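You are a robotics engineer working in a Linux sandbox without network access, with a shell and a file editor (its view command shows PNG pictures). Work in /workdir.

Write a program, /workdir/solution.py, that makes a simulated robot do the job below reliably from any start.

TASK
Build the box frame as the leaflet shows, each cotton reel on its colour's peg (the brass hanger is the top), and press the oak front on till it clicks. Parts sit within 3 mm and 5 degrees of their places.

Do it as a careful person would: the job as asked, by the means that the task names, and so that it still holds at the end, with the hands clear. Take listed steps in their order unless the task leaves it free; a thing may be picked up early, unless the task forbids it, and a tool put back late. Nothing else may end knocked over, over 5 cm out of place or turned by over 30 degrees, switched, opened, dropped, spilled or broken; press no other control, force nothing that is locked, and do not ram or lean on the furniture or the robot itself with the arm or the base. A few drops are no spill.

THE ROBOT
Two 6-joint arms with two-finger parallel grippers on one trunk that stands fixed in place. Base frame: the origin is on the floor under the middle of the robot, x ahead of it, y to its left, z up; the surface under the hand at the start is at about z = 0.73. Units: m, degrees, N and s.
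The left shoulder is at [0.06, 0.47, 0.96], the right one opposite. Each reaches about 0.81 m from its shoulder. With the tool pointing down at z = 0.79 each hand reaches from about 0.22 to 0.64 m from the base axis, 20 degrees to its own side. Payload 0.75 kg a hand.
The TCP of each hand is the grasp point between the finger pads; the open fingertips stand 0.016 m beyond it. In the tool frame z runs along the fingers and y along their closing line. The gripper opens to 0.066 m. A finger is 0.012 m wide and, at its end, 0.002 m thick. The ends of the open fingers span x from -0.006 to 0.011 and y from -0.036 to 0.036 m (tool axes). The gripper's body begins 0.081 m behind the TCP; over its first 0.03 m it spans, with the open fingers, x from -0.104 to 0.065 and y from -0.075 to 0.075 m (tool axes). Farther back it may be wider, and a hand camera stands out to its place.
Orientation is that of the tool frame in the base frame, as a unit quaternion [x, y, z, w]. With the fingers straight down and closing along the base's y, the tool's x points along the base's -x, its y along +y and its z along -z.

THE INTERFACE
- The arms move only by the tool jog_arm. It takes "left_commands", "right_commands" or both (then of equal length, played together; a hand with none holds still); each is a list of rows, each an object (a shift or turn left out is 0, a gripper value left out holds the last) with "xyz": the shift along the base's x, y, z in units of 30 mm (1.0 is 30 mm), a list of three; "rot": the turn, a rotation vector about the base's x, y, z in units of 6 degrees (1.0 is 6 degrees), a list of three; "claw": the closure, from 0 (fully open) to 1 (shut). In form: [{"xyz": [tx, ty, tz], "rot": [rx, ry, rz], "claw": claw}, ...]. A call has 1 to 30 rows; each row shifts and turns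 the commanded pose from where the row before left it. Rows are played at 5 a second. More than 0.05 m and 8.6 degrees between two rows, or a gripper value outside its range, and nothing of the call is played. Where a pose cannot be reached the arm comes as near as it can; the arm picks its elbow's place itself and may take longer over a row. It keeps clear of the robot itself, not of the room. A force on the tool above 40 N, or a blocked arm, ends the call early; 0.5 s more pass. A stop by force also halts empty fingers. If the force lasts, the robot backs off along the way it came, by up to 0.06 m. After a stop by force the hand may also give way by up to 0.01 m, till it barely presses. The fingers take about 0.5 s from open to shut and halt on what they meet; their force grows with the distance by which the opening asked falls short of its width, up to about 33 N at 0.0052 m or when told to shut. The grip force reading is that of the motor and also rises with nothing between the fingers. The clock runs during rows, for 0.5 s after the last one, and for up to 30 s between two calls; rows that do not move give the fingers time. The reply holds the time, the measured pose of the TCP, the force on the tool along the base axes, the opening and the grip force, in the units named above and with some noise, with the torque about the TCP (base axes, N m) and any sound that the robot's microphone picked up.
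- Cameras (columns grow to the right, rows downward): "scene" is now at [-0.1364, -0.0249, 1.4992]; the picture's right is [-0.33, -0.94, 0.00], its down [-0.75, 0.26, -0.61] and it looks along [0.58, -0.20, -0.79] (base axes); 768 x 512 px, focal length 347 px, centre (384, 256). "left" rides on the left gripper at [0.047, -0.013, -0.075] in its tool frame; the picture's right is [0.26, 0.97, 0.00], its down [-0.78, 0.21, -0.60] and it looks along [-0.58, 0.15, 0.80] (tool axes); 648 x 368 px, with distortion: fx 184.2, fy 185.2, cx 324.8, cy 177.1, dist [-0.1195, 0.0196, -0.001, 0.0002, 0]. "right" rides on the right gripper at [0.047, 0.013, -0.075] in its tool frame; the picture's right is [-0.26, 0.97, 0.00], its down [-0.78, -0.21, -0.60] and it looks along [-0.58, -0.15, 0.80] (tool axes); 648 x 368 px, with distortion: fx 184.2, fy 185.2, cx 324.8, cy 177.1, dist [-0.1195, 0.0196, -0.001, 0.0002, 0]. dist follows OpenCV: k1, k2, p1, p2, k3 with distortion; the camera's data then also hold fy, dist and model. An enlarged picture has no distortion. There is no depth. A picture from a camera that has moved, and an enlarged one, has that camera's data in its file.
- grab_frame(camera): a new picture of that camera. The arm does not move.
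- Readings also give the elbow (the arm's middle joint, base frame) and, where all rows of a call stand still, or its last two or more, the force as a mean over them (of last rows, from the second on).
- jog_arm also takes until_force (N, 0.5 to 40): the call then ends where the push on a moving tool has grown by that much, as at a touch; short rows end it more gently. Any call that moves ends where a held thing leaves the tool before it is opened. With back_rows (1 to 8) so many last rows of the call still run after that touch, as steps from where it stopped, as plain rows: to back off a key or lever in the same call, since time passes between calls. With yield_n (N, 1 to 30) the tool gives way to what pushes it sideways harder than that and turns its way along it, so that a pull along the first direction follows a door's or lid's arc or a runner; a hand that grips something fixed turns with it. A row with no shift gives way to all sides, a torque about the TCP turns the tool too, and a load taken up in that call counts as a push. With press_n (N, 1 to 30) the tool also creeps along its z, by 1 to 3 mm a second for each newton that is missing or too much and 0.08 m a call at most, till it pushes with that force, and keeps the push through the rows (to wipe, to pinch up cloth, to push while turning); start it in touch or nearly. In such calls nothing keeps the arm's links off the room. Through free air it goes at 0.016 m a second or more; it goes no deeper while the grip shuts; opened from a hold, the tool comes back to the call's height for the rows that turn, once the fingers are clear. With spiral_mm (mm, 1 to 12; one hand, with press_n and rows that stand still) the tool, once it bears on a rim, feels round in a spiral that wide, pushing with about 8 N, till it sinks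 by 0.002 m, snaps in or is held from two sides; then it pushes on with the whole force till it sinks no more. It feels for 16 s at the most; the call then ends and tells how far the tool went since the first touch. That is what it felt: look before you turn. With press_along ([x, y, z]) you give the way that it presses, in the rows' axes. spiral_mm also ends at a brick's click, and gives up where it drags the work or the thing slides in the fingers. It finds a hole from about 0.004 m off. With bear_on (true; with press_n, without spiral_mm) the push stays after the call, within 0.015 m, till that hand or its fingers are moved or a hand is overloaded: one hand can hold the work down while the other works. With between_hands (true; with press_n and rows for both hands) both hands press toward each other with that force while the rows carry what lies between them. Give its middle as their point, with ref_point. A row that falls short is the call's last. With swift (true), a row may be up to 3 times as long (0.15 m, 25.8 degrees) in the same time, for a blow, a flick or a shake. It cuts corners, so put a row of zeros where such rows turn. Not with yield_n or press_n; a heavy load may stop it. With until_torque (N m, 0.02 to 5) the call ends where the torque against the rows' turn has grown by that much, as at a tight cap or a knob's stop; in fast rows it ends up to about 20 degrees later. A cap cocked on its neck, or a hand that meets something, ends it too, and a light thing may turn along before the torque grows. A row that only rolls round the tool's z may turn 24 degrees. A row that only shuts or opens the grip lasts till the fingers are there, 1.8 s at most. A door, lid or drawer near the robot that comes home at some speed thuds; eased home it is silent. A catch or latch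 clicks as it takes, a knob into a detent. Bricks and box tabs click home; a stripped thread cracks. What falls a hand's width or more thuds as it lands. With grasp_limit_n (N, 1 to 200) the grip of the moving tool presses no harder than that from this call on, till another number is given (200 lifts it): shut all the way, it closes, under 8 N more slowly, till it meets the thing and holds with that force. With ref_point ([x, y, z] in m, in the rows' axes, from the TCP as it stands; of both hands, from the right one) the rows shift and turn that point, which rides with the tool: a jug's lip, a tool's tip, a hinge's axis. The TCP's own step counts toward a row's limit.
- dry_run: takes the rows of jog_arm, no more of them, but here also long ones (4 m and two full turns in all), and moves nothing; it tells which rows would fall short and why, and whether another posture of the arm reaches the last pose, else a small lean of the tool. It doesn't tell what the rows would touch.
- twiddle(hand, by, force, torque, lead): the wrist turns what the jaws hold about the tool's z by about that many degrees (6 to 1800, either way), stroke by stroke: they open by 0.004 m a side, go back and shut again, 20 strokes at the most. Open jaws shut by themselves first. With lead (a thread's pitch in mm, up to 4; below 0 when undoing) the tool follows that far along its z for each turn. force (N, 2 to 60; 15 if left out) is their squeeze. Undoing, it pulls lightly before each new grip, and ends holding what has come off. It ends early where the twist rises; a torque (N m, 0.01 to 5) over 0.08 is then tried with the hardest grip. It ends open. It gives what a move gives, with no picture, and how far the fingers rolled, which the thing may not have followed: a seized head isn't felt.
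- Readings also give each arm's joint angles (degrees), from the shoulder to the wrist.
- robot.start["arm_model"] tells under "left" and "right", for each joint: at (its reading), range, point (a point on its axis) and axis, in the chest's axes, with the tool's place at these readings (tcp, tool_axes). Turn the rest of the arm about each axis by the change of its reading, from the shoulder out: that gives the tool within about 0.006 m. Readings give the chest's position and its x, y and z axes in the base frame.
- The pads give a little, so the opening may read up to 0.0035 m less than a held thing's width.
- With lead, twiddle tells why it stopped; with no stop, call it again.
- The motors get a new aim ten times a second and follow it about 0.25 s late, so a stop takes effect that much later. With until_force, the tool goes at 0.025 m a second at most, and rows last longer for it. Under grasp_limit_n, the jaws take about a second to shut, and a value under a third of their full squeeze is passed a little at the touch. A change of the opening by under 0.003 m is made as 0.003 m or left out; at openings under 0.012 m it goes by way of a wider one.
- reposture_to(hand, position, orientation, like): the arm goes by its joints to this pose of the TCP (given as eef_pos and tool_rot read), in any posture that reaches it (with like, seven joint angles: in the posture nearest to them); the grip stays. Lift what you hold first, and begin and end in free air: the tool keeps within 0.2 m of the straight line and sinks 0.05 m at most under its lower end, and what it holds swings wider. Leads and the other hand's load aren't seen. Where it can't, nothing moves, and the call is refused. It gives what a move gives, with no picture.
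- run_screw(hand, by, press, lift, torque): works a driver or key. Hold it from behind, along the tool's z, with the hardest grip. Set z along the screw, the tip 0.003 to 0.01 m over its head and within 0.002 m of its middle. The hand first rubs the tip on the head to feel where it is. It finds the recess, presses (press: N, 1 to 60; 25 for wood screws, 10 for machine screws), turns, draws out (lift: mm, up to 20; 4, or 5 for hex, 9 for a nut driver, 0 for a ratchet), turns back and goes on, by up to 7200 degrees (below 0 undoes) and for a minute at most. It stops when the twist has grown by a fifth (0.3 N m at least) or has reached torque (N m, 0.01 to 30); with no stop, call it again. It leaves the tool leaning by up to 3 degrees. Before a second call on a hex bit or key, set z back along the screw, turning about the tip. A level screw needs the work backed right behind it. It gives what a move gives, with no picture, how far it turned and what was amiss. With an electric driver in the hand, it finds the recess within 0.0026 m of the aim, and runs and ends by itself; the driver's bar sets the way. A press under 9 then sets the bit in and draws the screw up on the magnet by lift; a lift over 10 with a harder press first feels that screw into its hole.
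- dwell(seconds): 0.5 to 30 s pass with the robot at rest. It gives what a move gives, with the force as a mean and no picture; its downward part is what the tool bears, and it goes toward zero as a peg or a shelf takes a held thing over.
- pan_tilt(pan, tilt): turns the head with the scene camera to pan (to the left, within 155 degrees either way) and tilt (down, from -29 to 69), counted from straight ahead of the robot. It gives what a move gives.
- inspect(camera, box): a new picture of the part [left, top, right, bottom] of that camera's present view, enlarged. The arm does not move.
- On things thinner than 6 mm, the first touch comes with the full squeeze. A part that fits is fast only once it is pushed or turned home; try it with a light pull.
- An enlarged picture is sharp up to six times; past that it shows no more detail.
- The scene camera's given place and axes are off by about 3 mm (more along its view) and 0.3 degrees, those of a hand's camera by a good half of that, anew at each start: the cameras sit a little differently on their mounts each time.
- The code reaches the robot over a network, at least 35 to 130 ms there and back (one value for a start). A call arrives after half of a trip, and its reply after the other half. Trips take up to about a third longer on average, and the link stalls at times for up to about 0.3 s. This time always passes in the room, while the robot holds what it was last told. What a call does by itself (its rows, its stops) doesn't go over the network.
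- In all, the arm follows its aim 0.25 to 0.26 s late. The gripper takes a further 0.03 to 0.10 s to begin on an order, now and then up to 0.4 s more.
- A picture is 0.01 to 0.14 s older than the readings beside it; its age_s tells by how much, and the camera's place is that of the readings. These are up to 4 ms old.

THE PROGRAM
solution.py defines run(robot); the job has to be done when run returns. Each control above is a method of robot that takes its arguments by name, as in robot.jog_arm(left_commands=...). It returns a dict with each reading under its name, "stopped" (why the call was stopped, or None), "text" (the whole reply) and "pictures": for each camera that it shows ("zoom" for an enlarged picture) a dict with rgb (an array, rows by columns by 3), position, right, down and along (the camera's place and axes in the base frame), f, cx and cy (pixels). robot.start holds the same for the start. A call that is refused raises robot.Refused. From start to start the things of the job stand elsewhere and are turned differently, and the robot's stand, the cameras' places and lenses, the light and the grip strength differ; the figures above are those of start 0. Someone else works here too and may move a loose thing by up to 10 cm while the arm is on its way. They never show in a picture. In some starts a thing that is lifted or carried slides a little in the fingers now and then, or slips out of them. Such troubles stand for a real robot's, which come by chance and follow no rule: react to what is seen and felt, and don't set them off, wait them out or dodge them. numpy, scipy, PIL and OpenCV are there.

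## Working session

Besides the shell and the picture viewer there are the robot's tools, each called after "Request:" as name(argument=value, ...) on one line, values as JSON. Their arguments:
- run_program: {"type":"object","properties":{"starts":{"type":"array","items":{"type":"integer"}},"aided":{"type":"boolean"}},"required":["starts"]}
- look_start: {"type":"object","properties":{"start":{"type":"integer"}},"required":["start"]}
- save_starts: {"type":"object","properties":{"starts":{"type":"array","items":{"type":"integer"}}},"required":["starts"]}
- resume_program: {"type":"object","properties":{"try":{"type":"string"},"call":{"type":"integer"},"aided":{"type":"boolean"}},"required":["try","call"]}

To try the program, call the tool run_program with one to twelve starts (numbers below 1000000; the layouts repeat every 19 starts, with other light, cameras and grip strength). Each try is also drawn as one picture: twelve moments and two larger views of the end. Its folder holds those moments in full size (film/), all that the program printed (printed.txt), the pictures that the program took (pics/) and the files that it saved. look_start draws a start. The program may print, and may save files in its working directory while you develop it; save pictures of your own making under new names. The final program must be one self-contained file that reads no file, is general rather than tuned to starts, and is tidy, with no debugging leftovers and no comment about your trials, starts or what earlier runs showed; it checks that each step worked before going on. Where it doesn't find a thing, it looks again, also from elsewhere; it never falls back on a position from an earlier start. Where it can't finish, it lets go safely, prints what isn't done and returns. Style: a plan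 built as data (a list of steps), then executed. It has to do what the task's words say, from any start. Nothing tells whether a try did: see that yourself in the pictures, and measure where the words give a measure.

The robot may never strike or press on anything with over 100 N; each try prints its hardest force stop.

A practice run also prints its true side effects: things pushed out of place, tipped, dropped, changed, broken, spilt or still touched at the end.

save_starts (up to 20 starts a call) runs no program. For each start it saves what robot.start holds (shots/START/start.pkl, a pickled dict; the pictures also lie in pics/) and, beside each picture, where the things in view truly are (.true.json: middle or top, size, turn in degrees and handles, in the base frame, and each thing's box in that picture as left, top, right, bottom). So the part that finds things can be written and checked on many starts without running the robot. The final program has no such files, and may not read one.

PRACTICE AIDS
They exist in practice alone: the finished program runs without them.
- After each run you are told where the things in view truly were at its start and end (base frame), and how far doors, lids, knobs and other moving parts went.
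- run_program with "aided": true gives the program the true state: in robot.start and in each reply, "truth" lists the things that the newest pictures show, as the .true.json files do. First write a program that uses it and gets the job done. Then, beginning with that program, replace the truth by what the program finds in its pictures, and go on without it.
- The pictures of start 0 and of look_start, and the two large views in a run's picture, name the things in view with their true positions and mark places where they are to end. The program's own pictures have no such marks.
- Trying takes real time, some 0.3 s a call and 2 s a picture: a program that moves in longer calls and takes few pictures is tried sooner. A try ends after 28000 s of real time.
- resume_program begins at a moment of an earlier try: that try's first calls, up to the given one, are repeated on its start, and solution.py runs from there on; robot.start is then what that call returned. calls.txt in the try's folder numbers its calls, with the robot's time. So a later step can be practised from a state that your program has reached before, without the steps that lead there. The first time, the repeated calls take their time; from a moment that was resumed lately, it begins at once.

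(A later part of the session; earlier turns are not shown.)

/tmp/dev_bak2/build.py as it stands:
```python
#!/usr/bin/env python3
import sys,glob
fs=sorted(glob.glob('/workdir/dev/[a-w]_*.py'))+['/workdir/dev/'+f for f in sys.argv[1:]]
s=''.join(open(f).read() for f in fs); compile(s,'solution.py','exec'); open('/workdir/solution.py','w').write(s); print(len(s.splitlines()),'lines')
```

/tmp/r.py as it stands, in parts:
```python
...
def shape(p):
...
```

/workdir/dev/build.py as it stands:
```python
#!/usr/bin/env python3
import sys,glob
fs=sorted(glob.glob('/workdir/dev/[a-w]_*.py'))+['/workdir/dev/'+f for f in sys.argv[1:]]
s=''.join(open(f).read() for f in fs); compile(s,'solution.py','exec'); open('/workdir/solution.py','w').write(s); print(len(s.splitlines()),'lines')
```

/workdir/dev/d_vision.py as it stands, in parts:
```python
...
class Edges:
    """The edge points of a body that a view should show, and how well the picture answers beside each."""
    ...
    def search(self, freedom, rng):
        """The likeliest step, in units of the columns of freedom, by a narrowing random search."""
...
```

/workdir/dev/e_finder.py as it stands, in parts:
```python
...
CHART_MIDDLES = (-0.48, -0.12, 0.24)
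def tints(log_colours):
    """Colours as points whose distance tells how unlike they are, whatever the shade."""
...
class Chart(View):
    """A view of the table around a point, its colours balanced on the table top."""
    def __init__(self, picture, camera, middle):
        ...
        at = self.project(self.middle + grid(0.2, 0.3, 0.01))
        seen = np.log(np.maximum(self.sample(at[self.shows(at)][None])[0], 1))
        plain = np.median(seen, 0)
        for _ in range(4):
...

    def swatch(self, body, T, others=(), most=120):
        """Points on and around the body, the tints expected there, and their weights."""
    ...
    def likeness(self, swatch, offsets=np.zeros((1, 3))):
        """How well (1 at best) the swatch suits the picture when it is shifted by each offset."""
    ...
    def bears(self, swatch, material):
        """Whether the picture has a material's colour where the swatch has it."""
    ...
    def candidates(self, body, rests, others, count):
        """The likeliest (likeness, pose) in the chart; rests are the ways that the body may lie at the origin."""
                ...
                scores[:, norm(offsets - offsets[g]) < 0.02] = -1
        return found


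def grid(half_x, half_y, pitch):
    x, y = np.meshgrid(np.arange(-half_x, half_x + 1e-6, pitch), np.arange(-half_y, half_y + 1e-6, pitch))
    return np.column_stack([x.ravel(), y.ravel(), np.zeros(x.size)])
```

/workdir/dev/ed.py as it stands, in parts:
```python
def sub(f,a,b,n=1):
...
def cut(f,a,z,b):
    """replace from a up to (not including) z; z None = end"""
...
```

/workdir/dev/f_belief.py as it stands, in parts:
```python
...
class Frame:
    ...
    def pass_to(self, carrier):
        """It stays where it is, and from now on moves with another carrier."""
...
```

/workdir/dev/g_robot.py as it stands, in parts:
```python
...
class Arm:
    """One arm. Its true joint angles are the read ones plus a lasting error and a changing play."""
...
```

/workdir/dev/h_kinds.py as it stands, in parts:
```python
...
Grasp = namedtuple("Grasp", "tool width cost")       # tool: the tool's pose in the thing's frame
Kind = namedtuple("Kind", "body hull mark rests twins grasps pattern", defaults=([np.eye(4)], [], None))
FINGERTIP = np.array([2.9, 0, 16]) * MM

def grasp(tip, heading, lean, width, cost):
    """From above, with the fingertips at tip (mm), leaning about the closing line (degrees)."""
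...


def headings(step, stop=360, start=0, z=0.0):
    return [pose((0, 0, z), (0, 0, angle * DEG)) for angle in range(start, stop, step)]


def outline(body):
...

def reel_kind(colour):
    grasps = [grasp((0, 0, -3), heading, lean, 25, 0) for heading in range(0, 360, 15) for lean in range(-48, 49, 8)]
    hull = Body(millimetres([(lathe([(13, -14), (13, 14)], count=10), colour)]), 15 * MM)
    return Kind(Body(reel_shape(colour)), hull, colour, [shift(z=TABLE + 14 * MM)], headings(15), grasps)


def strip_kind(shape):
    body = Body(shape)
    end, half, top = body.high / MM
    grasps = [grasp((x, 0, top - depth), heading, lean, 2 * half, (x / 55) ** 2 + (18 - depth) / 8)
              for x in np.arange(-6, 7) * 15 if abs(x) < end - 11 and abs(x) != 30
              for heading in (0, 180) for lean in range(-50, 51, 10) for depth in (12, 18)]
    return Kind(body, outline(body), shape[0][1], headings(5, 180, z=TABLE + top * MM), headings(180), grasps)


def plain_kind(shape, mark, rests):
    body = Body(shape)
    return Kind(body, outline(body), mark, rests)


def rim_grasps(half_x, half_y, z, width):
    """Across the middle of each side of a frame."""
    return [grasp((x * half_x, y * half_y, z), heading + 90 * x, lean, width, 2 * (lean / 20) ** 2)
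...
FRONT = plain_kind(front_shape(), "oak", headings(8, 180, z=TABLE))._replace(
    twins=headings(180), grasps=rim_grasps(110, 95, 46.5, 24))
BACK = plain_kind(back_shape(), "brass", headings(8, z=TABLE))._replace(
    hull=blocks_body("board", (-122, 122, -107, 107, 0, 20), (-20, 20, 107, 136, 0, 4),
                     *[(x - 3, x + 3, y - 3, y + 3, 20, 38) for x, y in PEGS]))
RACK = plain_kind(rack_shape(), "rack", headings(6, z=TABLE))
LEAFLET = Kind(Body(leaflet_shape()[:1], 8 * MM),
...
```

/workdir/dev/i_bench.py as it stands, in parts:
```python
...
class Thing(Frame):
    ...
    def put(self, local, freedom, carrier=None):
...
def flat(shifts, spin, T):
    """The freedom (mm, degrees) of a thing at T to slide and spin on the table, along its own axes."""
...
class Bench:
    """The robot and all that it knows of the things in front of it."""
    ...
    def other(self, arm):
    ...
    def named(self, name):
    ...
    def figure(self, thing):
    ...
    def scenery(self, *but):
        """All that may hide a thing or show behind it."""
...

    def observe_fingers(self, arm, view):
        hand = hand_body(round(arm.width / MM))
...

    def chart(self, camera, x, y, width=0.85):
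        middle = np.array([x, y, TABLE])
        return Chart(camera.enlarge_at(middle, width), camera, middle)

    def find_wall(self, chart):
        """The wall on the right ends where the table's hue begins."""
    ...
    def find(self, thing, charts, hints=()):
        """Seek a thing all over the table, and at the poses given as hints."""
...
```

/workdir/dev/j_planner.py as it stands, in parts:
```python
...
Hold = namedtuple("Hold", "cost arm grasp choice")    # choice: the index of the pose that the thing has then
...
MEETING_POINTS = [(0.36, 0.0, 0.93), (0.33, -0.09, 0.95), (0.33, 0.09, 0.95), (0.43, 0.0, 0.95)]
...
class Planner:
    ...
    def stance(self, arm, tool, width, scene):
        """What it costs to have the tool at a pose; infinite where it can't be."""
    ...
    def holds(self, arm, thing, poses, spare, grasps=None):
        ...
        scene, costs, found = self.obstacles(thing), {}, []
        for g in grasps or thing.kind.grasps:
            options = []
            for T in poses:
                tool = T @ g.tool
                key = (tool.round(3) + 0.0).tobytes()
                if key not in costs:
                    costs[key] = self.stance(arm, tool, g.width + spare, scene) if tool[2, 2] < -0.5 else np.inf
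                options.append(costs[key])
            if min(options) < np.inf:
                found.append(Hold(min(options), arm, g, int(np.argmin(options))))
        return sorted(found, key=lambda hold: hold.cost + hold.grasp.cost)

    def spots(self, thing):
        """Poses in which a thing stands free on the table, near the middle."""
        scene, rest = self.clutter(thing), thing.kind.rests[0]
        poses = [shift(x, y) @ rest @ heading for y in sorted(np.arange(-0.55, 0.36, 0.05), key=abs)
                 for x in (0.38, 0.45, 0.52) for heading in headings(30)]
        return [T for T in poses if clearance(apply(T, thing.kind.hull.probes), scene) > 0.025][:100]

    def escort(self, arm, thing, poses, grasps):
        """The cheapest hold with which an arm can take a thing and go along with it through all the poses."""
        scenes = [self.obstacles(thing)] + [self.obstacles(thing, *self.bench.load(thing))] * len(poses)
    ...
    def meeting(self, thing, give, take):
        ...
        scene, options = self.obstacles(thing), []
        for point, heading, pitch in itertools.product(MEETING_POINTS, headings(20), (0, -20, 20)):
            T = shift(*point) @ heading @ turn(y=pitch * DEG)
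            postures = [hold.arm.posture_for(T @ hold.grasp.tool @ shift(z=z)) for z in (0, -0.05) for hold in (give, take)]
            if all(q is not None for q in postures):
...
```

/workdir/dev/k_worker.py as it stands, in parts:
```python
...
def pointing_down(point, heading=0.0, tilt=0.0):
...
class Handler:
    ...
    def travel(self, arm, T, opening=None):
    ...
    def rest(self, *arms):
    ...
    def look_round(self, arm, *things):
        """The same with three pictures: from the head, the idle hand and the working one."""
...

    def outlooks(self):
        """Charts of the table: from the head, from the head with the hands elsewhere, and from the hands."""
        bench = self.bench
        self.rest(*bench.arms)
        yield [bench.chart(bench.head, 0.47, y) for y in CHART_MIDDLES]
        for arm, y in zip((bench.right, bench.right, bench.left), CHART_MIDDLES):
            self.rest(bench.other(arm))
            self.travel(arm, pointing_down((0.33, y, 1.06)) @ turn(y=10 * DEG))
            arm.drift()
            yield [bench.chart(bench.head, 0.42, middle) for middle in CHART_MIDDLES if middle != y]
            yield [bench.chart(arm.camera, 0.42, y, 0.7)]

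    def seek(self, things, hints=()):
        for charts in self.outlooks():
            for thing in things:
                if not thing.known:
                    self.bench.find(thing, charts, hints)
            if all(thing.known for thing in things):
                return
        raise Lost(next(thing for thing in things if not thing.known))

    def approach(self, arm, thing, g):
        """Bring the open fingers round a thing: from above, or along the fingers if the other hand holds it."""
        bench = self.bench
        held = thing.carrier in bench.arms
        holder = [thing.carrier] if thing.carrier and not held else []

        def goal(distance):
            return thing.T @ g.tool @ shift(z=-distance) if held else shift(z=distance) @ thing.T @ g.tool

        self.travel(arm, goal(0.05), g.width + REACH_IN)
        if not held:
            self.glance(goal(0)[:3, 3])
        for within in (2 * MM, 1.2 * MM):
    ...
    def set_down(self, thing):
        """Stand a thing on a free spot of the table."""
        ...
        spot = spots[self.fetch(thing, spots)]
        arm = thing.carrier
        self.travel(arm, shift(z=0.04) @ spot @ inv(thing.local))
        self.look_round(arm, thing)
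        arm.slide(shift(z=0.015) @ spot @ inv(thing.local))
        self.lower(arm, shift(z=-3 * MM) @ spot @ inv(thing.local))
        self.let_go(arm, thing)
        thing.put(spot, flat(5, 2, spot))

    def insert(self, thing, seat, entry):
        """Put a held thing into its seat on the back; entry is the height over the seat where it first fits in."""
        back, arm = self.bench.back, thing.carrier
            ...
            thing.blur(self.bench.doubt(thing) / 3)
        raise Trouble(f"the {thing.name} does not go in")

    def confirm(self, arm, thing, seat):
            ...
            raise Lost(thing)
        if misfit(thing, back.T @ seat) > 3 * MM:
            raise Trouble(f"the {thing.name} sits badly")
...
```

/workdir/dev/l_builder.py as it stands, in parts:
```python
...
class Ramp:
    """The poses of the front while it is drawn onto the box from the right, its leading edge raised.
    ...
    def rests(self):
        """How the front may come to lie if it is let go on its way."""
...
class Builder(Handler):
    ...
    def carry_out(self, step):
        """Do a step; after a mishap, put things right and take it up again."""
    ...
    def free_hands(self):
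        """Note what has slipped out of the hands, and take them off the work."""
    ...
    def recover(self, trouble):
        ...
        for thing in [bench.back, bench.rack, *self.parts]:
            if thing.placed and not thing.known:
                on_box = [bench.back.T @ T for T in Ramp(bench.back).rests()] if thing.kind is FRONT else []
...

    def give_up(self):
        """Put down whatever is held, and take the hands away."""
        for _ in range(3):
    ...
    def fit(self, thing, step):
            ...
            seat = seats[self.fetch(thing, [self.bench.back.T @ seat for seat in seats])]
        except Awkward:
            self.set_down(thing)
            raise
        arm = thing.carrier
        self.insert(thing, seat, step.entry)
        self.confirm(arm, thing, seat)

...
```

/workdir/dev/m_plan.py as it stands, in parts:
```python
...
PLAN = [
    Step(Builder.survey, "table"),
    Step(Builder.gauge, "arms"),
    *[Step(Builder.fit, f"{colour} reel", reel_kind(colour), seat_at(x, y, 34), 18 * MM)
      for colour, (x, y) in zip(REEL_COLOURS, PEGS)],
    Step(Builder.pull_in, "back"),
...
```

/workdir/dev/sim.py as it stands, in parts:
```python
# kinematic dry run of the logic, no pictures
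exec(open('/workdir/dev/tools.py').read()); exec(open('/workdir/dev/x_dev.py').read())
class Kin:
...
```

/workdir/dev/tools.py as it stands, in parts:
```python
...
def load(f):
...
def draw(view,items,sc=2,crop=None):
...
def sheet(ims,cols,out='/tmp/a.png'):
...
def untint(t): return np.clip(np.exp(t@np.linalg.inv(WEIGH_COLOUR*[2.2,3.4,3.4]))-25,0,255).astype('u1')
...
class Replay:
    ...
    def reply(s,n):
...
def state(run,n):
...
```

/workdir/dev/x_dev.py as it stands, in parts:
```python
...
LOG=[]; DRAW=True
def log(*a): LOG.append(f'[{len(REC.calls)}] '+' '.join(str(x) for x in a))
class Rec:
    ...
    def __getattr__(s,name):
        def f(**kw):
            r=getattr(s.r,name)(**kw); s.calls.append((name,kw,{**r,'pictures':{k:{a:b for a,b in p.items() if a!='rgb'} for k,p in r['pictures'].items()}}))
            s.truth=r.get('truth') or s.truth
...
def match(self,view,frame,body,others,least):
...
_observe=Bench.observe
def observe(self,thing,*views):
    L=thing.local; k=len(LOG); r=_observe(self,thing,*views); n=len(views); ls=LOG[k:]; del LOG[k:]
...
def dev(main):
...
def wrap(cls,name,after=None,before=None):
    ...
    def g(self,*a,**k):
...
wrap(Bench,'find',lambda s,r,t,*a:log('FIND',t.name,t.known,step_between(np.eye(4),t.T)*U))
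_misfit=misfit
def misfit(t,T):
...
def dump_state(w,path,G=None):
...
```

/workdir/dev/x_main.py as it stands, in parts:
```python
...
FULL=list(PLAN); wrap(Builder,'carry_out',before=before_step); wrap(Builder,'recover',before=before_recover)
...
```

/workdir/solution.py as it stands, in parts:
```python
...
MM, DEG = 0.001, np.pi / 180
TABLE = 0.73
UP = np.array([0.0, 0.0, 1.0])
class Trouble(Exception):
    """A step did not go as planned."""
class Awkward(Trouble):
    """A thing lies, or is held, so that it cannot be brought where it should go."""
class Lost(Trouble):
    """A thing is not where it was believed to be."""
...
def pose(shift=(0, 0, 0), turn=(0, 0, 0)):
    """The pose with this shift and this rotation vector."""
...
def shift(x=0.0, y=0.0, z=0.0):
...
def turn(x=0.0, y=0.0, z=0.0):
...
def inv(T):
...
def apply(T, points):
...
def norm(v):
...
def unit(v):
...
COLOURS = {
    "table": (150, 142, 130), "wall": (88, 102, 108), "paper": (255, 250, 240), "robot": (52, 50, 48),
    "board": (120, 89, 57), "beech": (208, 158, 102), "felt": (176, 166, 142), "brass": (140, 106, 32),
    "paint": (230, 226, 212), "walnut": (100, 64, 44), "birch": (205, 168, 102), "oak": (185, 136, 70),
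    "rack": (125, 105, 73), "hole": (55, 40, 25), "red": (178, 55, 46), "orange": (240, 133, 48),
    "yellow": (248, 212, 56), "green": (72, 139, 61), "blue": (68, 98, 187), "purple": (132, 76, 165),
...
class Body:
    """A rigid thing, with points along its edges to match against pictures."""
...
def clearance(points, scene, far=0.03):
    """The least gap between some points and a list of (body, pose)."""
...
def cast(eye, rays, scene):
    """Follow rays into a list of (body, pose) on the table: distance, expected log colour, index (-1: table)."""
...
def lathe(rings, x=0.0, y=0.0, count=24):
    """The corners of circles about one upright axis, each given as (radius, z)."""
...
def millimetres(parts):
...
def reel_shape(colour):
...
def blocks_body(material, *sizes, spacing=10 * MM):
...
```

```bash
cd /workdir; cp solution.py /tmp/sol_031.py; cat > /tmp/e3.py <<'EOF'
exec(open('/workdir/dev/ed.py').read())
# ---- kinds
cut('h_kinds.py','def grasp(','def headings','''def grasp(point, heading, lean, width, cost, beyond=0):
    """From above, with the fingertips at a point or so far beyond it (mm), leaning about the closing line (degrees)."""
    tool = pose(np.array(point) * MM, (0, 0, heading * DEG)) @ turn(y=np.pi - lean * DEG)
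    return Grasp(tool @ shift(*beyond * MM * UP - FINGERTIP), width * MM, cost + (lean / 35) ** 2)


def rolled(grasps, *angles):
    return [g._replace(tool=turn(x=angle * DEG) @ g.tool) for angle in angles for g in grasps]


''')
cut('h_kinds.py','def reel_kind','def plain_kind','''def reel_kind(colour):
    grasps = [grasp((0, 0, 2), heading, lean, 25, 0, 5) for heading in range(0, 360, 15) for lean in range(-56, 57, 8)]
    hull = Body(millimetres([(lathe([(13, -14), (13, 14)], count=10), colour)]), 15 * MM)
    twins = [heading @ turn(x=flip) for flip in (0, np.pi) for heading in headings(15)]
    return Kind(Body(reel_shape(colour)), hull, colour, [shift(z=TABLE + 14 * MM)], twins, rolled(grasps, 0, 180))


def strip_kind(shape):
    """A standing strip is held by its faces, a lying one by its edges."""
    body = Body(shape)
    end, half, top = body.high / MM
    ways = [(x, heading, lean) for x in np.arange(-6, 7) * 15 if abs(x) < end - 11 and abs(x) != 30
            for heading in (0, 180) for lean in range(-50, 51, 10)]
    faces = [grasp((x, 0, top - depth), heading, lean, 2 * half, (x / 55) ** 2 + (18 - depth) / 8)
             for x, heading, lean in ways for depth in (12, 18)]
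    edges = [grasp((x, 0, abs(lean) / 11 - half + z), heading, lean, 2 * top, (x / 45) ** 2 + z / 2)
             for x, heading, lean in ways if abs(x) < end - 18 and abs(lean) < 45 for z in (1, -3)]
    return Kind(body, outline(body), shape[0][1], headings(5, 180, z=TABLE + top * MM), headings(180),
                rolled(faces, 0, 180) + rolled(edges, 90, -90))


''')
sub('h_kinds.py','(-122, 122, -107, 107, 0, 20), (-20','(-122, 122, -107, 107, 0, 10), (-108, 108, -93, 93, 10, 20), (-20')
sub('h_kinds.py','''"rack", headings(6, z=TABLE))''','''"rack", headings(6, z=TABLE))._replace(
    hull=blocks_body("rack", (-65, 65, -142, 141, 0, 6), (-61, -49, -142, 141, 6, 15.5), (49, 61, -142, 141, 6, 15.5)))''')
# ---- planner
sub('j_planner.py','''        for point, heading, pitch in itertools.product(MEETING_POINTS, headings(20), (0, -20, 20)):
            T = shift(*point) @ heading @ turn(y=pitch * DEG)
''','''        roll = turn(x=-np.arctan2(give.grasp.tool[1, 2], -give.grasp.tool[2, 2]) / 2)
        for point, heading, pitch in itertools.product(MEETING_POINTS, headings(20), (0, -20, 20)):
            T = shift(*point) @ heading @ turn(y=pitch * DEG) @ roll
''')
cut('j_planner.py','        for g in grasps or thing','        return sorted(found','''        for g in grasps or thing.kind.grasps:
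            tools, options = np.array(poses) @ g.tool, [(np.inf, 0)]
            for choice in np.flatnonzero(tools[:, 2, 2] < -0.5):
                key = (tools[choice].round(3) + 0.0).tobytes()
                if key not in costs:
                    costs[key] = self.stance(arm, tools[choice], g.width + spare, scene)
                options.append((costs[key], choice))
            cost, choice = min(options)
            if cost < np.inf:
                found.append(Hold(cost, arm, g, choice))
''')
cut('j_planner.py','        poses = [shift(x, y) @ rest','\n    def escort','''        poses = [shift(x, y) @ rest @ heading for y in sorted(np.arange(-0.55, 0.36, 0.05), key=abs)
                 for x in (0.33, 0.39, 0.45, 0.52) for heading in headings(30, 180)]
        free = [T for T in poses if clearance(apply(T, thing.kind.hull.probes), scene) > 0.025]
        count = min(len(free), max(6, 100 // len(thing.kind.twins)))
        return [free[k * len(free) // count] @ twin for k in range(count) for twin in thing.kind.twins]
''')
sub('j_planner.py','sorted(np.arange(-0.55, 0.36, 0.05), key=abs)','np.arange(-0.55, 0.36, 0.05)')
sub('j_planner.py','"""Poses in which a thing stands free on the table, near the middle."""','"""Some poses in which a thing stands free on the table."""')
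# ---- finder
sub('e_finder.py','''        seen = np.log(np.maximum(self.sample(at[self.shows(at)][None])[0], 1))
''','''        shown = self.shows(at)
        seen = np.log(np.maximum(self.sample(at[shown | (shown.sum() < 30)][None])[0], 1))
''')
sub('e_finder.py','''        return found

''','''        return found

    def evidence(self, material, others):
        """Maps at half size: how much more a pixel looks like a material than like what is known there; its depth."""
        u, v = np.meshgrid(*(np.arange(0.5, n - 1, 2) for n in self.size))
        depth, known, _ = cast(self.eye, self.rays(np.dstack([u, v]).reshape(-1, 2)), others)
        seen = cv2.resize(self.tints, u.shape[::-1], interpolation=cv2.INTER_AREA).reshape(-1, 3)

        def odds(colour):
            return np.log(0.05 + sum(np.exp(-2 * abs(shade) - 3 * norm(seen - tints(colour - shade)) ** 2)
                                     for shade in (-0.25, 0, 0.25, 0.5, 0.75)))

        own = np.log(COLOURS[material])
        gain = np.maximum(odds(own), odds(own - 0.4)) - odds(known)
        return np.float32(gain.reshape(u.shape)), np.float32(depth.reshape(u.shape))


def tumbled(kind, charts, others):
    """Poses, turned any way, in which a thing would account for spots of its colour in all the charts at once."""
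    rng, solid = np.random.default_rng(0), kind.hull.solids[0]
    ways = rng.uniform(solid.low, solid.high, (60, 3))
    outward = ways @ solid.planes[:, :3].T / -solid.planes[:, 3]
    points, normals = ways / outward.max(1)[:, None], solid.planes[outward.argmax(1), :3]
    normals = normals / -solid.planes[outward.argmax(1), 3:]
    maps = [chart.evidence(kind.mark, others) for chart in charts]

    def score(guesses, blur):
        R = Rotation.from_euler("xyz", guesses[:, 3:]).inv().as_matrix()
        spots, total = guesses[:, None, :3] + points @ R, 0
        for chart, (gain, depth) in zip(charts, maps):
            at = np.float32(np.clip(chart.project(spots) / 2 - 0.25, -9, 9999))
            shown = norm(chart.eye - spots) < cv2.remap(depth, at, None, cv2.INTER_NEAREST) + 2 * MM
            area = np.maximum(((normals @ R) * unit(chart.eye - spots)).sum(2), 0) * shown * (spots[..., 2] > TABLE - MM)
            total += (area * cv2.remap(cv2.GaussianBlur(gain, (0, 0), blur), at, None, cv2.INTER_LINEAR)).sum(1)
        return total

    guesses = []
    for chart, (gain, _) in zip(charts, maps):
        chance = np.maximum(cv2.GaussianBlur(gain, (0, 0), 3), 0.01).astype(float) ** 2
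        v, u = np.unravel_index(rng.choice(gain.size, 10000, p=chance.ravel() / chance.sum()), gain.shape)
        middles = chart.on_plane(2 * np.column_stack([u, v]), TABLE + rng.uniform(0.003, 0.075, (len(u), 1)))
        turns = rng.normal(size=(len(u), 3)) * [0.3, 0.15, 9] + rng.integers(4, size=(len(u), 1)) * [np.pi / 2, 0, 0]
        guesses += list(np.hstack([np.clip(middles, chart.middle - [0.27, 0.26, 0], chart.middle + [0.27, 0.26, 1]), turns]))
    guesses = np.array(guesses)
    guesses = guesses[np.argsort(-score(guesses, 3))]
    cells = np.rint(guesses[:, [0, 1, 3]] / [0.03, 0.03, np.pi / 4])
    guesses = np.repeat(guesses[np.sort(np.unique(cells, axis=0, return_index=True)[1])[:100]], 2, 0)
    jitter = np.r_[5 * MM * np.ones(3), np.minimum(0.015 / (solid.high - solid.low)[[2, 0, 0]], 0.4)]
    for share in np.geomspace(1, 0.15, 30):
        tries = guesses[:, None] + share * jitter * rng.normal(size=(len(guesses), 20, 6)) * np.linspace(0, 1, 20)[:, None]
        guesses = tries[np.arange(len(tries)), score(tries.reshape(-1, 6), 0.5 + 2 * share).reshape(-1, 20).argmax(1)]
    return [pose(guess[:3], Rotation.from_euler("xyz", guess[3:]).as_rotvec()) for guess in guesses[np.argsort(-score(guesses, 1))]]

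''')
# ---- bench
cut('i_bench.py','    def observe(self','    def observe_fingers','''    def reading(self, thing, views, lead):
        """Fit a thing in each of the views, beginning with one of them; returns the fits and the belief after them."""
        fits = {}
        for view in sorted(views, key=lambda view: view is not lead):
            least = max([FAIR_MATCH] + [0.65 * fit.match for fit in fits.values() if fit.passes()])
            fits[view] = self.match(view, thing, self.figure(thing), self.scenery(thing), least)
        return [fits[view] for view in views], self.belief.snapshot()

    def observe(self, thing, *views):
        """Learn from views of a thing; tells whether it was seen (None: it is hidden).

        Unless it matches well where it should be, it is also sought farther off, beginning with each view in turn.
        """
        doubt, undo, best, weights = self.doubt(thing), self.belief.snapshot(), (-1, [], None), None
        scopes = (1, 3) if thing.carrier in self.arms and views[1:] else (1,)
        for scope, lead in [(0, views[0]), *itertools.product(scopes, views)]:
            if best[0] < 0.9 - 0.1 * scope:
                undo()
                thing.blur(scope * doubt)
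                fits, adopt = self.reading(thing, views, lead)
                weights = weights or [np.clip(fit.expected, 1, 60) for fit in fits]
                score = np.average([fit.match for fit in fits], weights=weights) - 0.07 * scope
                best = max(best, (score, fits, adopt), key=lambda item: item[0])
        _, fits, adopt = best
        adopt()
        if any(fit.passes() for fit in fits):
            return True
        return False if any(fit.expected > 20 and fit.match < 0.35 for fit in fits) else None

''')
sub('i_bench.py','''        middle = np.array([x, y, TABLE])
''','''        middle = np.array([x, y, TABLE])
        for arm in self.arms:
            arm.drift()
''')
open('/workdir/dev/i_bench.py','a').write('''
    def find_fallen(self, thing, charts):
        """Seek a small part, however it lies, in charts of the same place from several cameras."""
        for landmark in (self.back, self.rack):
            self.observe(landmark, *charts)
        body, others, undo = thing.kind.body, self.scenery(thing), self.belief.snapshot()
        poses = tumbled(thing.kind, charts, others)[:120] + [T for _, T in charts[0].candidates(body, thing.kind.rests, [], 2)]
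        poses.sort(key=lambda T: -sum(chart.likeness(chart.swatch(body, T, others, 600))[0] for chart in charts))
        best = (0.55, undo)
        for T in poses[:25]:
            undo()
            thing.put(T, loose(3, np.minimum(0.4 / (body.high - body.low)[[2, 0, 0]], 10)))
            fits, adopt = self.reading(thing, charts, charts[0])
            if sum(fit.passes() and chart.bears(chart.swatch(body, thing.T, others, 600), thing.kind.mark)
                   for fit, chart in zip(fits, charts)) > 1:
                score = np.average([fit.match for fit in fits], weights=[min(fit.expected, 60) for fit in fits])
                best = max(best, (score, adopt), key=lambda item: item[0])
        best[1]()
''')
# ---- handler
cut('k_worker.py','    def outlooks','    def approach','''    def outlooks(self):
        """Bring the hands to rest, then one of them over each part of the table in turn; yields its camera."""
        bench = self.bench
        self.rest(*bench.arms)
        yield bench.right.camera
        for arm, y in zip((bench.right, bench.right, bench.left), CHART_MIDDLES):
            self.rest(bench.other(arm))
            self.travel(arm, pointing_down((0.33, y, 1.06)) @ turn(y=10 * DEG))
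            yield arm.camera

    def seek(self, things, hints=()):
        """Find things that stand on the table, or at one of the poses given as hints."""
        for hand in self.outlooks():
            for camera in (self.bench.head, hand):
                charts = [self.bench.chart(camera, 0.47, y) for y in CHART_MIDDLES]
                for thing in things:
                    if not thing.known:
                        self.bench.find(thing, charts, hints)
                if all(thing.known for thing in things):
                    return
        raise Lost(next(thing for thing in things if not thing.known))

    def seek_fallen(self, thing):
        bench = self.bench
        for _ in self.outlooks():
            for y in sorted(CHART_MIDDLES, key=lambda y: abs(y - thing.T[1, 3])):
                cameras = (bench.head, bench.left.camera, bench.right.camera)
                bench.find_fallen(thing, [bench.chart(camera, 0.45, y, 0.75) for camera in cameras])
                if thing.known:
                    return
        raise Lost(thing)

''')
sub('k_worker.py','''            return thing.T @ g.tool @ shift(z=-distance) if held else shift(z=distance) @ thing.T @ g.tool
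''','''            tool = thing.T @ g.tool
            return tool @ shift(*distance * (-UP if held else unit(tool[2, :3] * [1, 0, 1])))
''')
sub('k_worker.py','''        if misfit(thing, back.T @ seat) > 3 * MM:''','''        sunk = min(0, (thing.T - back.T @ seat)[2, 3])
        if misfit(thing, shift(z=sunk) @ back.T @ seat) > 4 * MM:''')
sub('k_worker.py','''raise Trouble(f"the {thing.name} does not go in")''','''raise Awkward(f"the {thing.name} does not go in")''')
sub('k_worker.py','''        thing.put(spot, flat(5, 2, spot))
''','''        thing.put(spot, flat(5, 2, spot))
        if not self.look_round(arm, thing)[0]:
            raise Lost(thing)
''')
sub('l_builder.py','''        except Awkward:
            self.set_down(thing)
            raise
        arm = thing.carrier
        self.insert(thing, seat, step.entry)
''','''            arm = thing.carrier
            self.insert(thing, seat, step.entry)
        except Awkward:
            self.set_down(thing)
            raise
''')
cut('l_builder.py','            if thing.placed and not','\n    def give_up','''            if thing.known or not thing.placed:
                continue
            if thing.kind is FRONT:
                self.seek([thing], [thing.T] + [bench.back.T @ T for T in Ramp(bench.back).rests()])
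            elif thing in self.parts:
                self.seek_fallen(thing)
            else:
                self.seek([thing], [thing.T])
''')
sub('x_dev.py',"_misfit=misfit","""def lie(T): return np.r_[T[:3,3]*1e3,Rotation.from_matrix(T[:3,:3]).as_euler('xyz',degrees=True)]
_ff=Bench.find_fallen
def ff(s,t,charts):
    k=len(LOG); _ff(s,t,charts); del LOG[k:]; log('FALLEN',t.name,t.known,lie(t.T),[(x['centre'],x['yaw'],x['tilt']) for x in REC.truth or [] if norm(np.array(x['centre'])-t.T[:3,3])<.012])
Bench.find_fallen=ff
_misfit=misfit""")
EOF
python /tmp/e3.py; python dev/build.py x_dev.py x_main.py; time python /tmp/t.py 9 2>&1 | cut -c1-150 | sed 's/  */ /g'
```

```text
2077 lines
9 317 794 21 []
[9] PLAN red reel right c0.1 tip[-0.7 -1.2 -2.8] lean-16 cam60 | None | right c0.0 tip[-0.7 -1.2 -2.8] lean-16 cam60
[23] PLAN orange reel right c0.1 tip[ 0. 0. -3.] lean-0 cam180 | None | right c0.0 tip[ 0. 0. -3.] lean-0 cam180
[35] PLAN yellow reel right c0.0 tip[-0.6 -0.3 -3. ] lean8 cam-150 | None | right c0.0 tip[-0.6 -0.3 -3. ] lean8 cam-150
[47] PLAN green reel right c2.6 tip[ 1. -1.8 -2.6] lean-24 cam120 | None | right c0.2 tip[ 1. -1.8 -2.6] lean-24 cam120
[59] PLAN blue reel right c0.0 tip[-1. -1. -2.8] lean16 cam-135 | None | right c0.0 tip[-1. -1. -2.8] lean16 cam-135
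[72] PLAN purple reel right c0.0 tip[ 0. -0. -3.] lean-0 cam150 | None | right c0.0 tip[ 0. -0. -3.] lean-0 cam150
[84] PLAN pink reel right c0.6 tip[ 1.3 -2.3 -2.2] lean-32 cam120 | None | right c1.6 tip[ 1.3 -2.3 -2.2] lean-32 cam120
[96] PLAN black reel right c0.3 tip[ 1. -1.8 -2.6] lean-24 cam120 | None | right c0.1 tip[ 1. -1.8 -2.6] lean-24 cam120
[108] PLAN white reel right c0.0 tip[-0.7 -0.2 -3. ] lean8 cam-165 | None | right c0.2 tip[-0.7 -0.2 -3. ] lean8 cam-165
[122] HAUL back right c0.2 tip[-1. -1. 31.2] lean-16 cam45 6 [-82.3 0. -0.1 -0. 0. -0. ]
[130] PLAN top lining left c0.6 tip[-60. 0. 3.] lean20 cam-0 | (array([330., -90., 950.]), -100) | right c0.1 tip[15. 0. 3.] lean20 cam180
[152] PLAN bottom lining left c0.0 tip[-15. 0. 3.] lean-10 cam180 | None | left c0.2 tip[-15. 0. 3.] lean-10 cam180
[164] PLAN left lining left c0.8 tip[-60. 0. 9.] lean-20 cam180 | None | left c2.6 tip[-60. 0. 9.] lean-20 cam180
[179] PLAN right lining left c0.0 tip[0. 0. 3.] lean-10 cam180 | None | left c0.0 tip[0. 0. 3.] lean-10 cam180
[194] PLAN upper long divider left c1.6 tip[-75. 0. 4.] lean-20 cam180 | None | left c2.3 tip[-75. 0. 4.] lean-20 cam180
[208] PLAN lower long divider left c0.0 tip[-15. 0. -2.] lean-10 cam180 | None | left c0.6 tip[-15. 0. -2.] lean-10 cam180
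[222] PLAN left short divider left c0.5 tip[-60. 0. -2.] lean-10 cam180 | None | left c0.1 tip[-60. 0. -2.] lean-10 cam180
[236] PLAN right short divider left c0.0 tip[ 0. 0. -2.] lean-10 cam180 | None | left c0.5 tip[ 0. 0. -2.] lean-10 cam180
[251] HAUL oak front right c0.0 tip[110. 0. 46.5] lean-0 cam90 18 [-140.5 -49.3 0.1 -0. -0. -82.1]
[263] HAUL back right c0.3 tip[32.5 0. 34. ] lean-10 cam90 7 [ 10. -116.5 0. 0. 0. 0. ]
real	0m22.840s
user	0m21.763s
sys	0m0.152s
```

```bash
cd /workdir; cat > /tmp/f4.py <<'EOF'
exec(open('/workdir/dev/tools.py').read()); exec(open('/workdir/dev/x_dev.py').read()); DRAW=False
import re
d=sys.argv[1]; n=int(re.search(r'\[(\d+)\] STEP %s '%sys.argv[2],open(f'/workdir/runs/{d}/log.txt').read())[1]); ims=[]
for name in sys.argv[3:]:
    w,R=state(d,n); b=w.bench; t=b.named(name); T0=t.T; t.pass_to(None); t.known=False
    cams={'scene':b.head,'left':b.left.camera,'right':b.right.camera}
    charts=[Chart(R.reply(k)['pictures']['zoom'],cams[R.calls[k-1][1]['camera']],b.back.T[:3,3]) for k in (n-2,n-1,n)]
    t0=time.time(); b.find_fallen(t,charts); print(LOG[-1],lie(T0),round(time.time()-t0))
    ims+=[cv2.resize(draw(c,[Edges(c,t.kind.body,t.T,b.scenery(t),4)],1),(480,360)) for c in charts]
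sheet(ims[:3],3)
EOF
python /tmp/f4.py 030_start53 19 "left lining" "red reel" "black reel" "white reel" "upper long divider" "left short divider"
```

```text
[0] FALLEN left lining False [422.9   6.4 761.5  -0.1   0.1 174.8] [] [423.    6.4 761.5  -0.1   0.1 174.7] 33
[0] FALLEN red reel False [ 474.6  -32.6  764.5   -0.1    0.2 -170.2] [] [ 474.6  -32.5  764.6   -0.1    0.2 -170.3] 26
[0] FALLEN black reel False [359.1 -87.2 764.2  -0.1  -0.2  54.8] [] [359.1 -87.2 764.2  -0.1  -0.2  54.7] 24
[0] FALLEN white reel False [ 353.1 -152.   764.1   -0.1   -0.2   54.8] [] [ 353.2 -151.9  764.1   -0.1   -0.2   54.7] 24
[0] FALLEN upper long divider False [441.  -94.7 766.5  -0.1  -0.1  84.8] [] [441.3 -94.7 766.4  -0.1  -0.1  84.7] 36
[0] FALLEN left short divider False [416.8 -60.  766.3  -0.1   0.1 174.8] [] [416.9 -59.8 766.4  -0.1   0.1 174.7] 29
```

View /tmp/a.png

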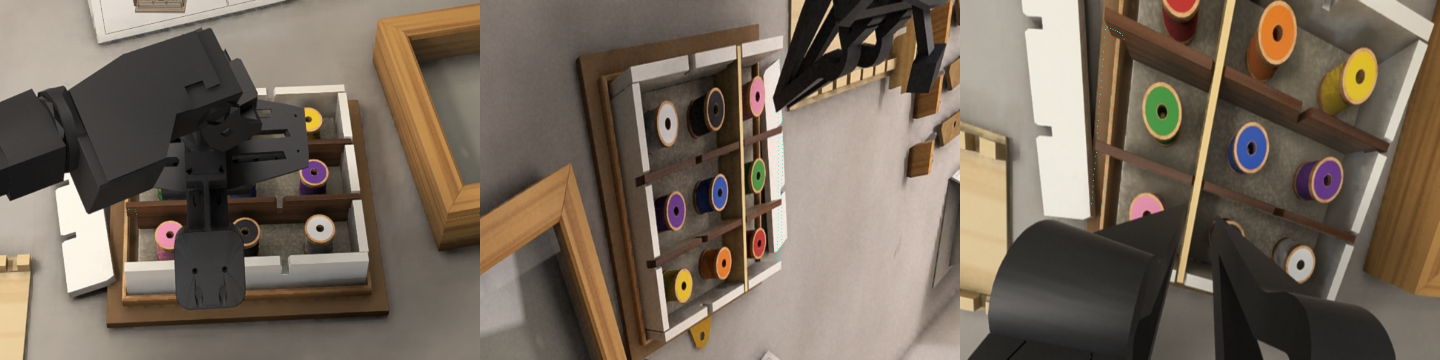

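```bash
cd /workdir; cat > /tmp/f5.py <<'EOF'
exec(open('/workdir/dev/tools.py').read()); exec(open('/workdir/dev/x_dev.py').read()); DRAW=False
import re
d=sys.argv[1]; n=int(re.search(r'\[(\d+)\] STEP %s '%sys.argv[2],open(f'/workdir/runs/{d}/log.txt').read())[1]); ims=[]
for name in sys.argv[3:]:
    w,R=state(d,n); b=w.bench; t=b.named(name); T0=t.T; t.pass_to(None); t.known=False
    cams={'scene':b.head,'left':b.left.camera,'right':b.right.camera}
    charts=[Chart(R.reply(k)['pictures']['zoom'],cams[R.calls[k-1][1]['camera']],b.back.T[:3,3]) for k in (n-2,n-1,n)]
    ims+=[cv2.resize(untint(c.tints),(240,180)) for c in charts]
    ims+=[cv2.resize(np.dstack([np.clip(128+40*c.evidence(t.kind.mark,b.scenery(t))[0],0,255).astype('u1')]*3),(240,180)) for c in charts]
    P=tumbled(t.kind,charts,b.scenery(t)); print(name,lie(T0),[lie(T) for T in P[:3]])
sheet(ims,6)
EOF
python /tmp/f5.py 030_start53 19 "left lining" "red reel" "upper long divider"
```

```text
left lining [423.    6.4 761.5  -0.1   0.1 174.7] [array([451.5,  92.7, 759. , 119.5, -20.8,  18.3]), array([433.7,  92. , 766.2, 108.6, -26.9,  28.8]), array([434.3,  71.9, 797.2, 118.4, -33.1,  18.9])]
red reel [ 474.6  -32.5  764.6   -0.1    0.2 -170.3] [array([474.9, -26. , 755.6, 144.3,  34.9,  -6.1]), array([475.5, -25.7, 758.7, 164.9,  32.1,   4.1]), array([474.6, -26.3, 752.6, 120.5,  30. ,  -9.1])]
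upper long divider [441.3 -94.7 766.4  -0.1  -0.1  84.7] [array([389.9,   2.3, 794.2, 133.2,  13. , -29.5]), array([378.3,   0.9, 806.4,  90.8,  10.8, -32.2]), array([457.7,   0.1, 780.3,  57.6,   3.6,  -5.4])]
```

View /tmp/a.png

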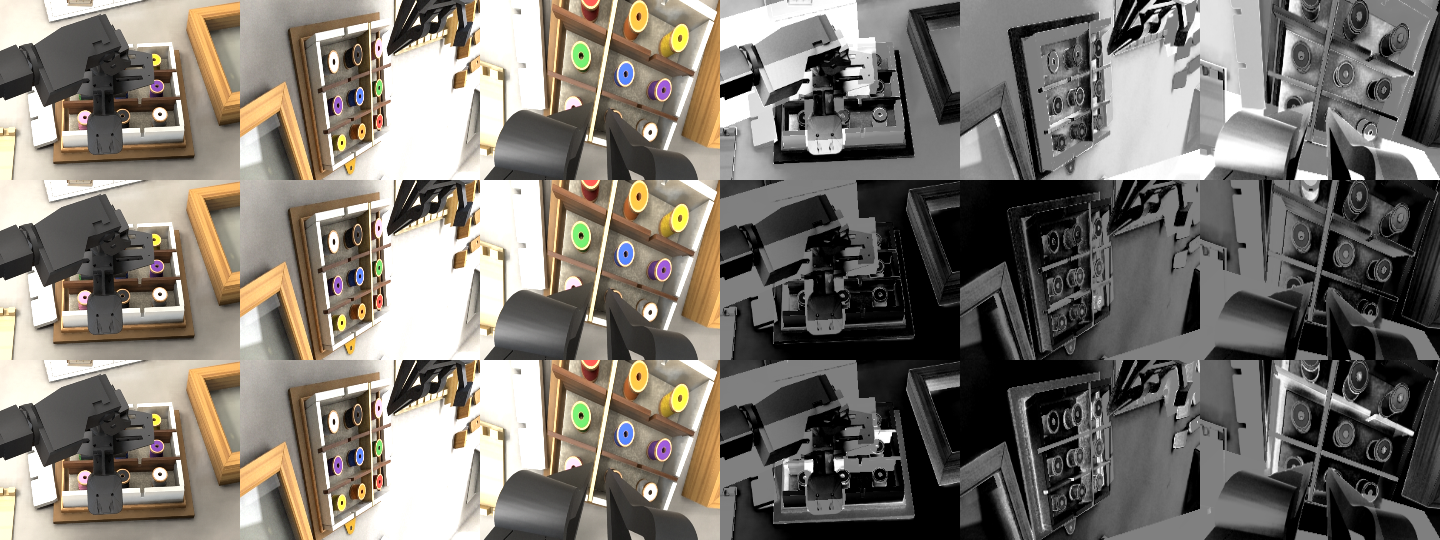

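```bash
cd /workdir; cat > dev/x_drop.py <<'EOF'
# practice only: let parts fall on purpose
DROP={'rows':None}
_send=Arm.send
def let_fall(arm):
    DROP['rows']=None; t=W.bench.load(arm)[0]; log('DROP',t.name,lie(t.T)); print(len(REC.calls),'DROP',t.name)
    _send(arm,[arm.aim]*6,arm.width+.008); raise Trouble('the held thing left the tool')
def send(s,aims,opening=None,**k):
    if DROP['rows'] is not None and opening is None and W.bench.load(s):
        if len(aims)>=DROP['rows']: _send(s,aims[:max(1,DROP['rows'])]); let_fall(s)
        DROP['rows']-=len(aims)
    _send(s,aims,opening,**k)
Arm.send=send
wrap(Handler,'lower',before=lambda s,arm,g:DROP['rows'] is not None and let_fall(arm))
def seed(robot): return np.random.default_rng(int(robot.start['pictures']['scene']['rgb'].sum())+SALT)
SALT=0
EOF
cat > dev/x_collect.py <<'EOF'
def main(robot):
    global W,ATTEMPTS
    ATTEMPTS=2; W=w=Builder(robot,PLAN); b=w.bench; rng=seed(robot)
    drops=[int(rng.integers(2,9)),int(rng.integers(9,11)),int(rng.integers(12,19))]; drops.append(min(19,max(drops[-1]+2,int(rng.integers(16,20)))))
    for i,step in enumerate(FULL[:drops[-1]+1]):
        if i not in drops:
            if i<drops[2] or i==drops[2]+1 and rng.random()<.3:
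                try: w.carry_out(step)
                except Trouble as e:
                    print('skip',i,e); w.free_hands()
                    if any(b.load(a) for a in b.arms): w.give_up()
            continue
        w.index=i; t=b.named(step.name); DROP['rows']=int(rng.integers(4,50 if i<11 else 70)); log('STEP',i,'fit',step.name)
        try: w.fit(t,step)
        except Trouble as e:
            if DROP['rows'] is not None: DROP['rows']=None; print('nodrop',e); w.recover(e); continue
        w.free_hands(); y=min(CHART_MIDDLES,key=lambda y:abs(y-t.T[1,3])); arm=b.left if y>0 else b.right
        for k in range(2):
            if k: w.travel(arm,pointing_down((0.33,y,1.06))@turn(y=10*DEG))
            for a in b.arms: a.drift()
            dump_state(w,f'state/{len(REC.calls)}d.pkl'); log('SAMPLE',k,t.name)
            for yy in [y] if k else CHART_MIDDLES:
                for c in (b.head,b.left.camera,b.right.camera): b.chart(c,.45,yy,.75)
        w.rest(*b.arms); t.placed=False
        tr=[x for c in REC.calls[-16:] for x in c[2].get('truth') or [] if x['name'].replace('cotton ','')==t.name]
        if tr: t.put(shift(*tr[-1]['centre']),loose(1,1)); w.parts.remove(t); t.watched=False
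run=dev(main)
EOF
python dev/build.py x_dev.py x_main.py x_drop.py x_collect.py
```

```text
2119 lines
```

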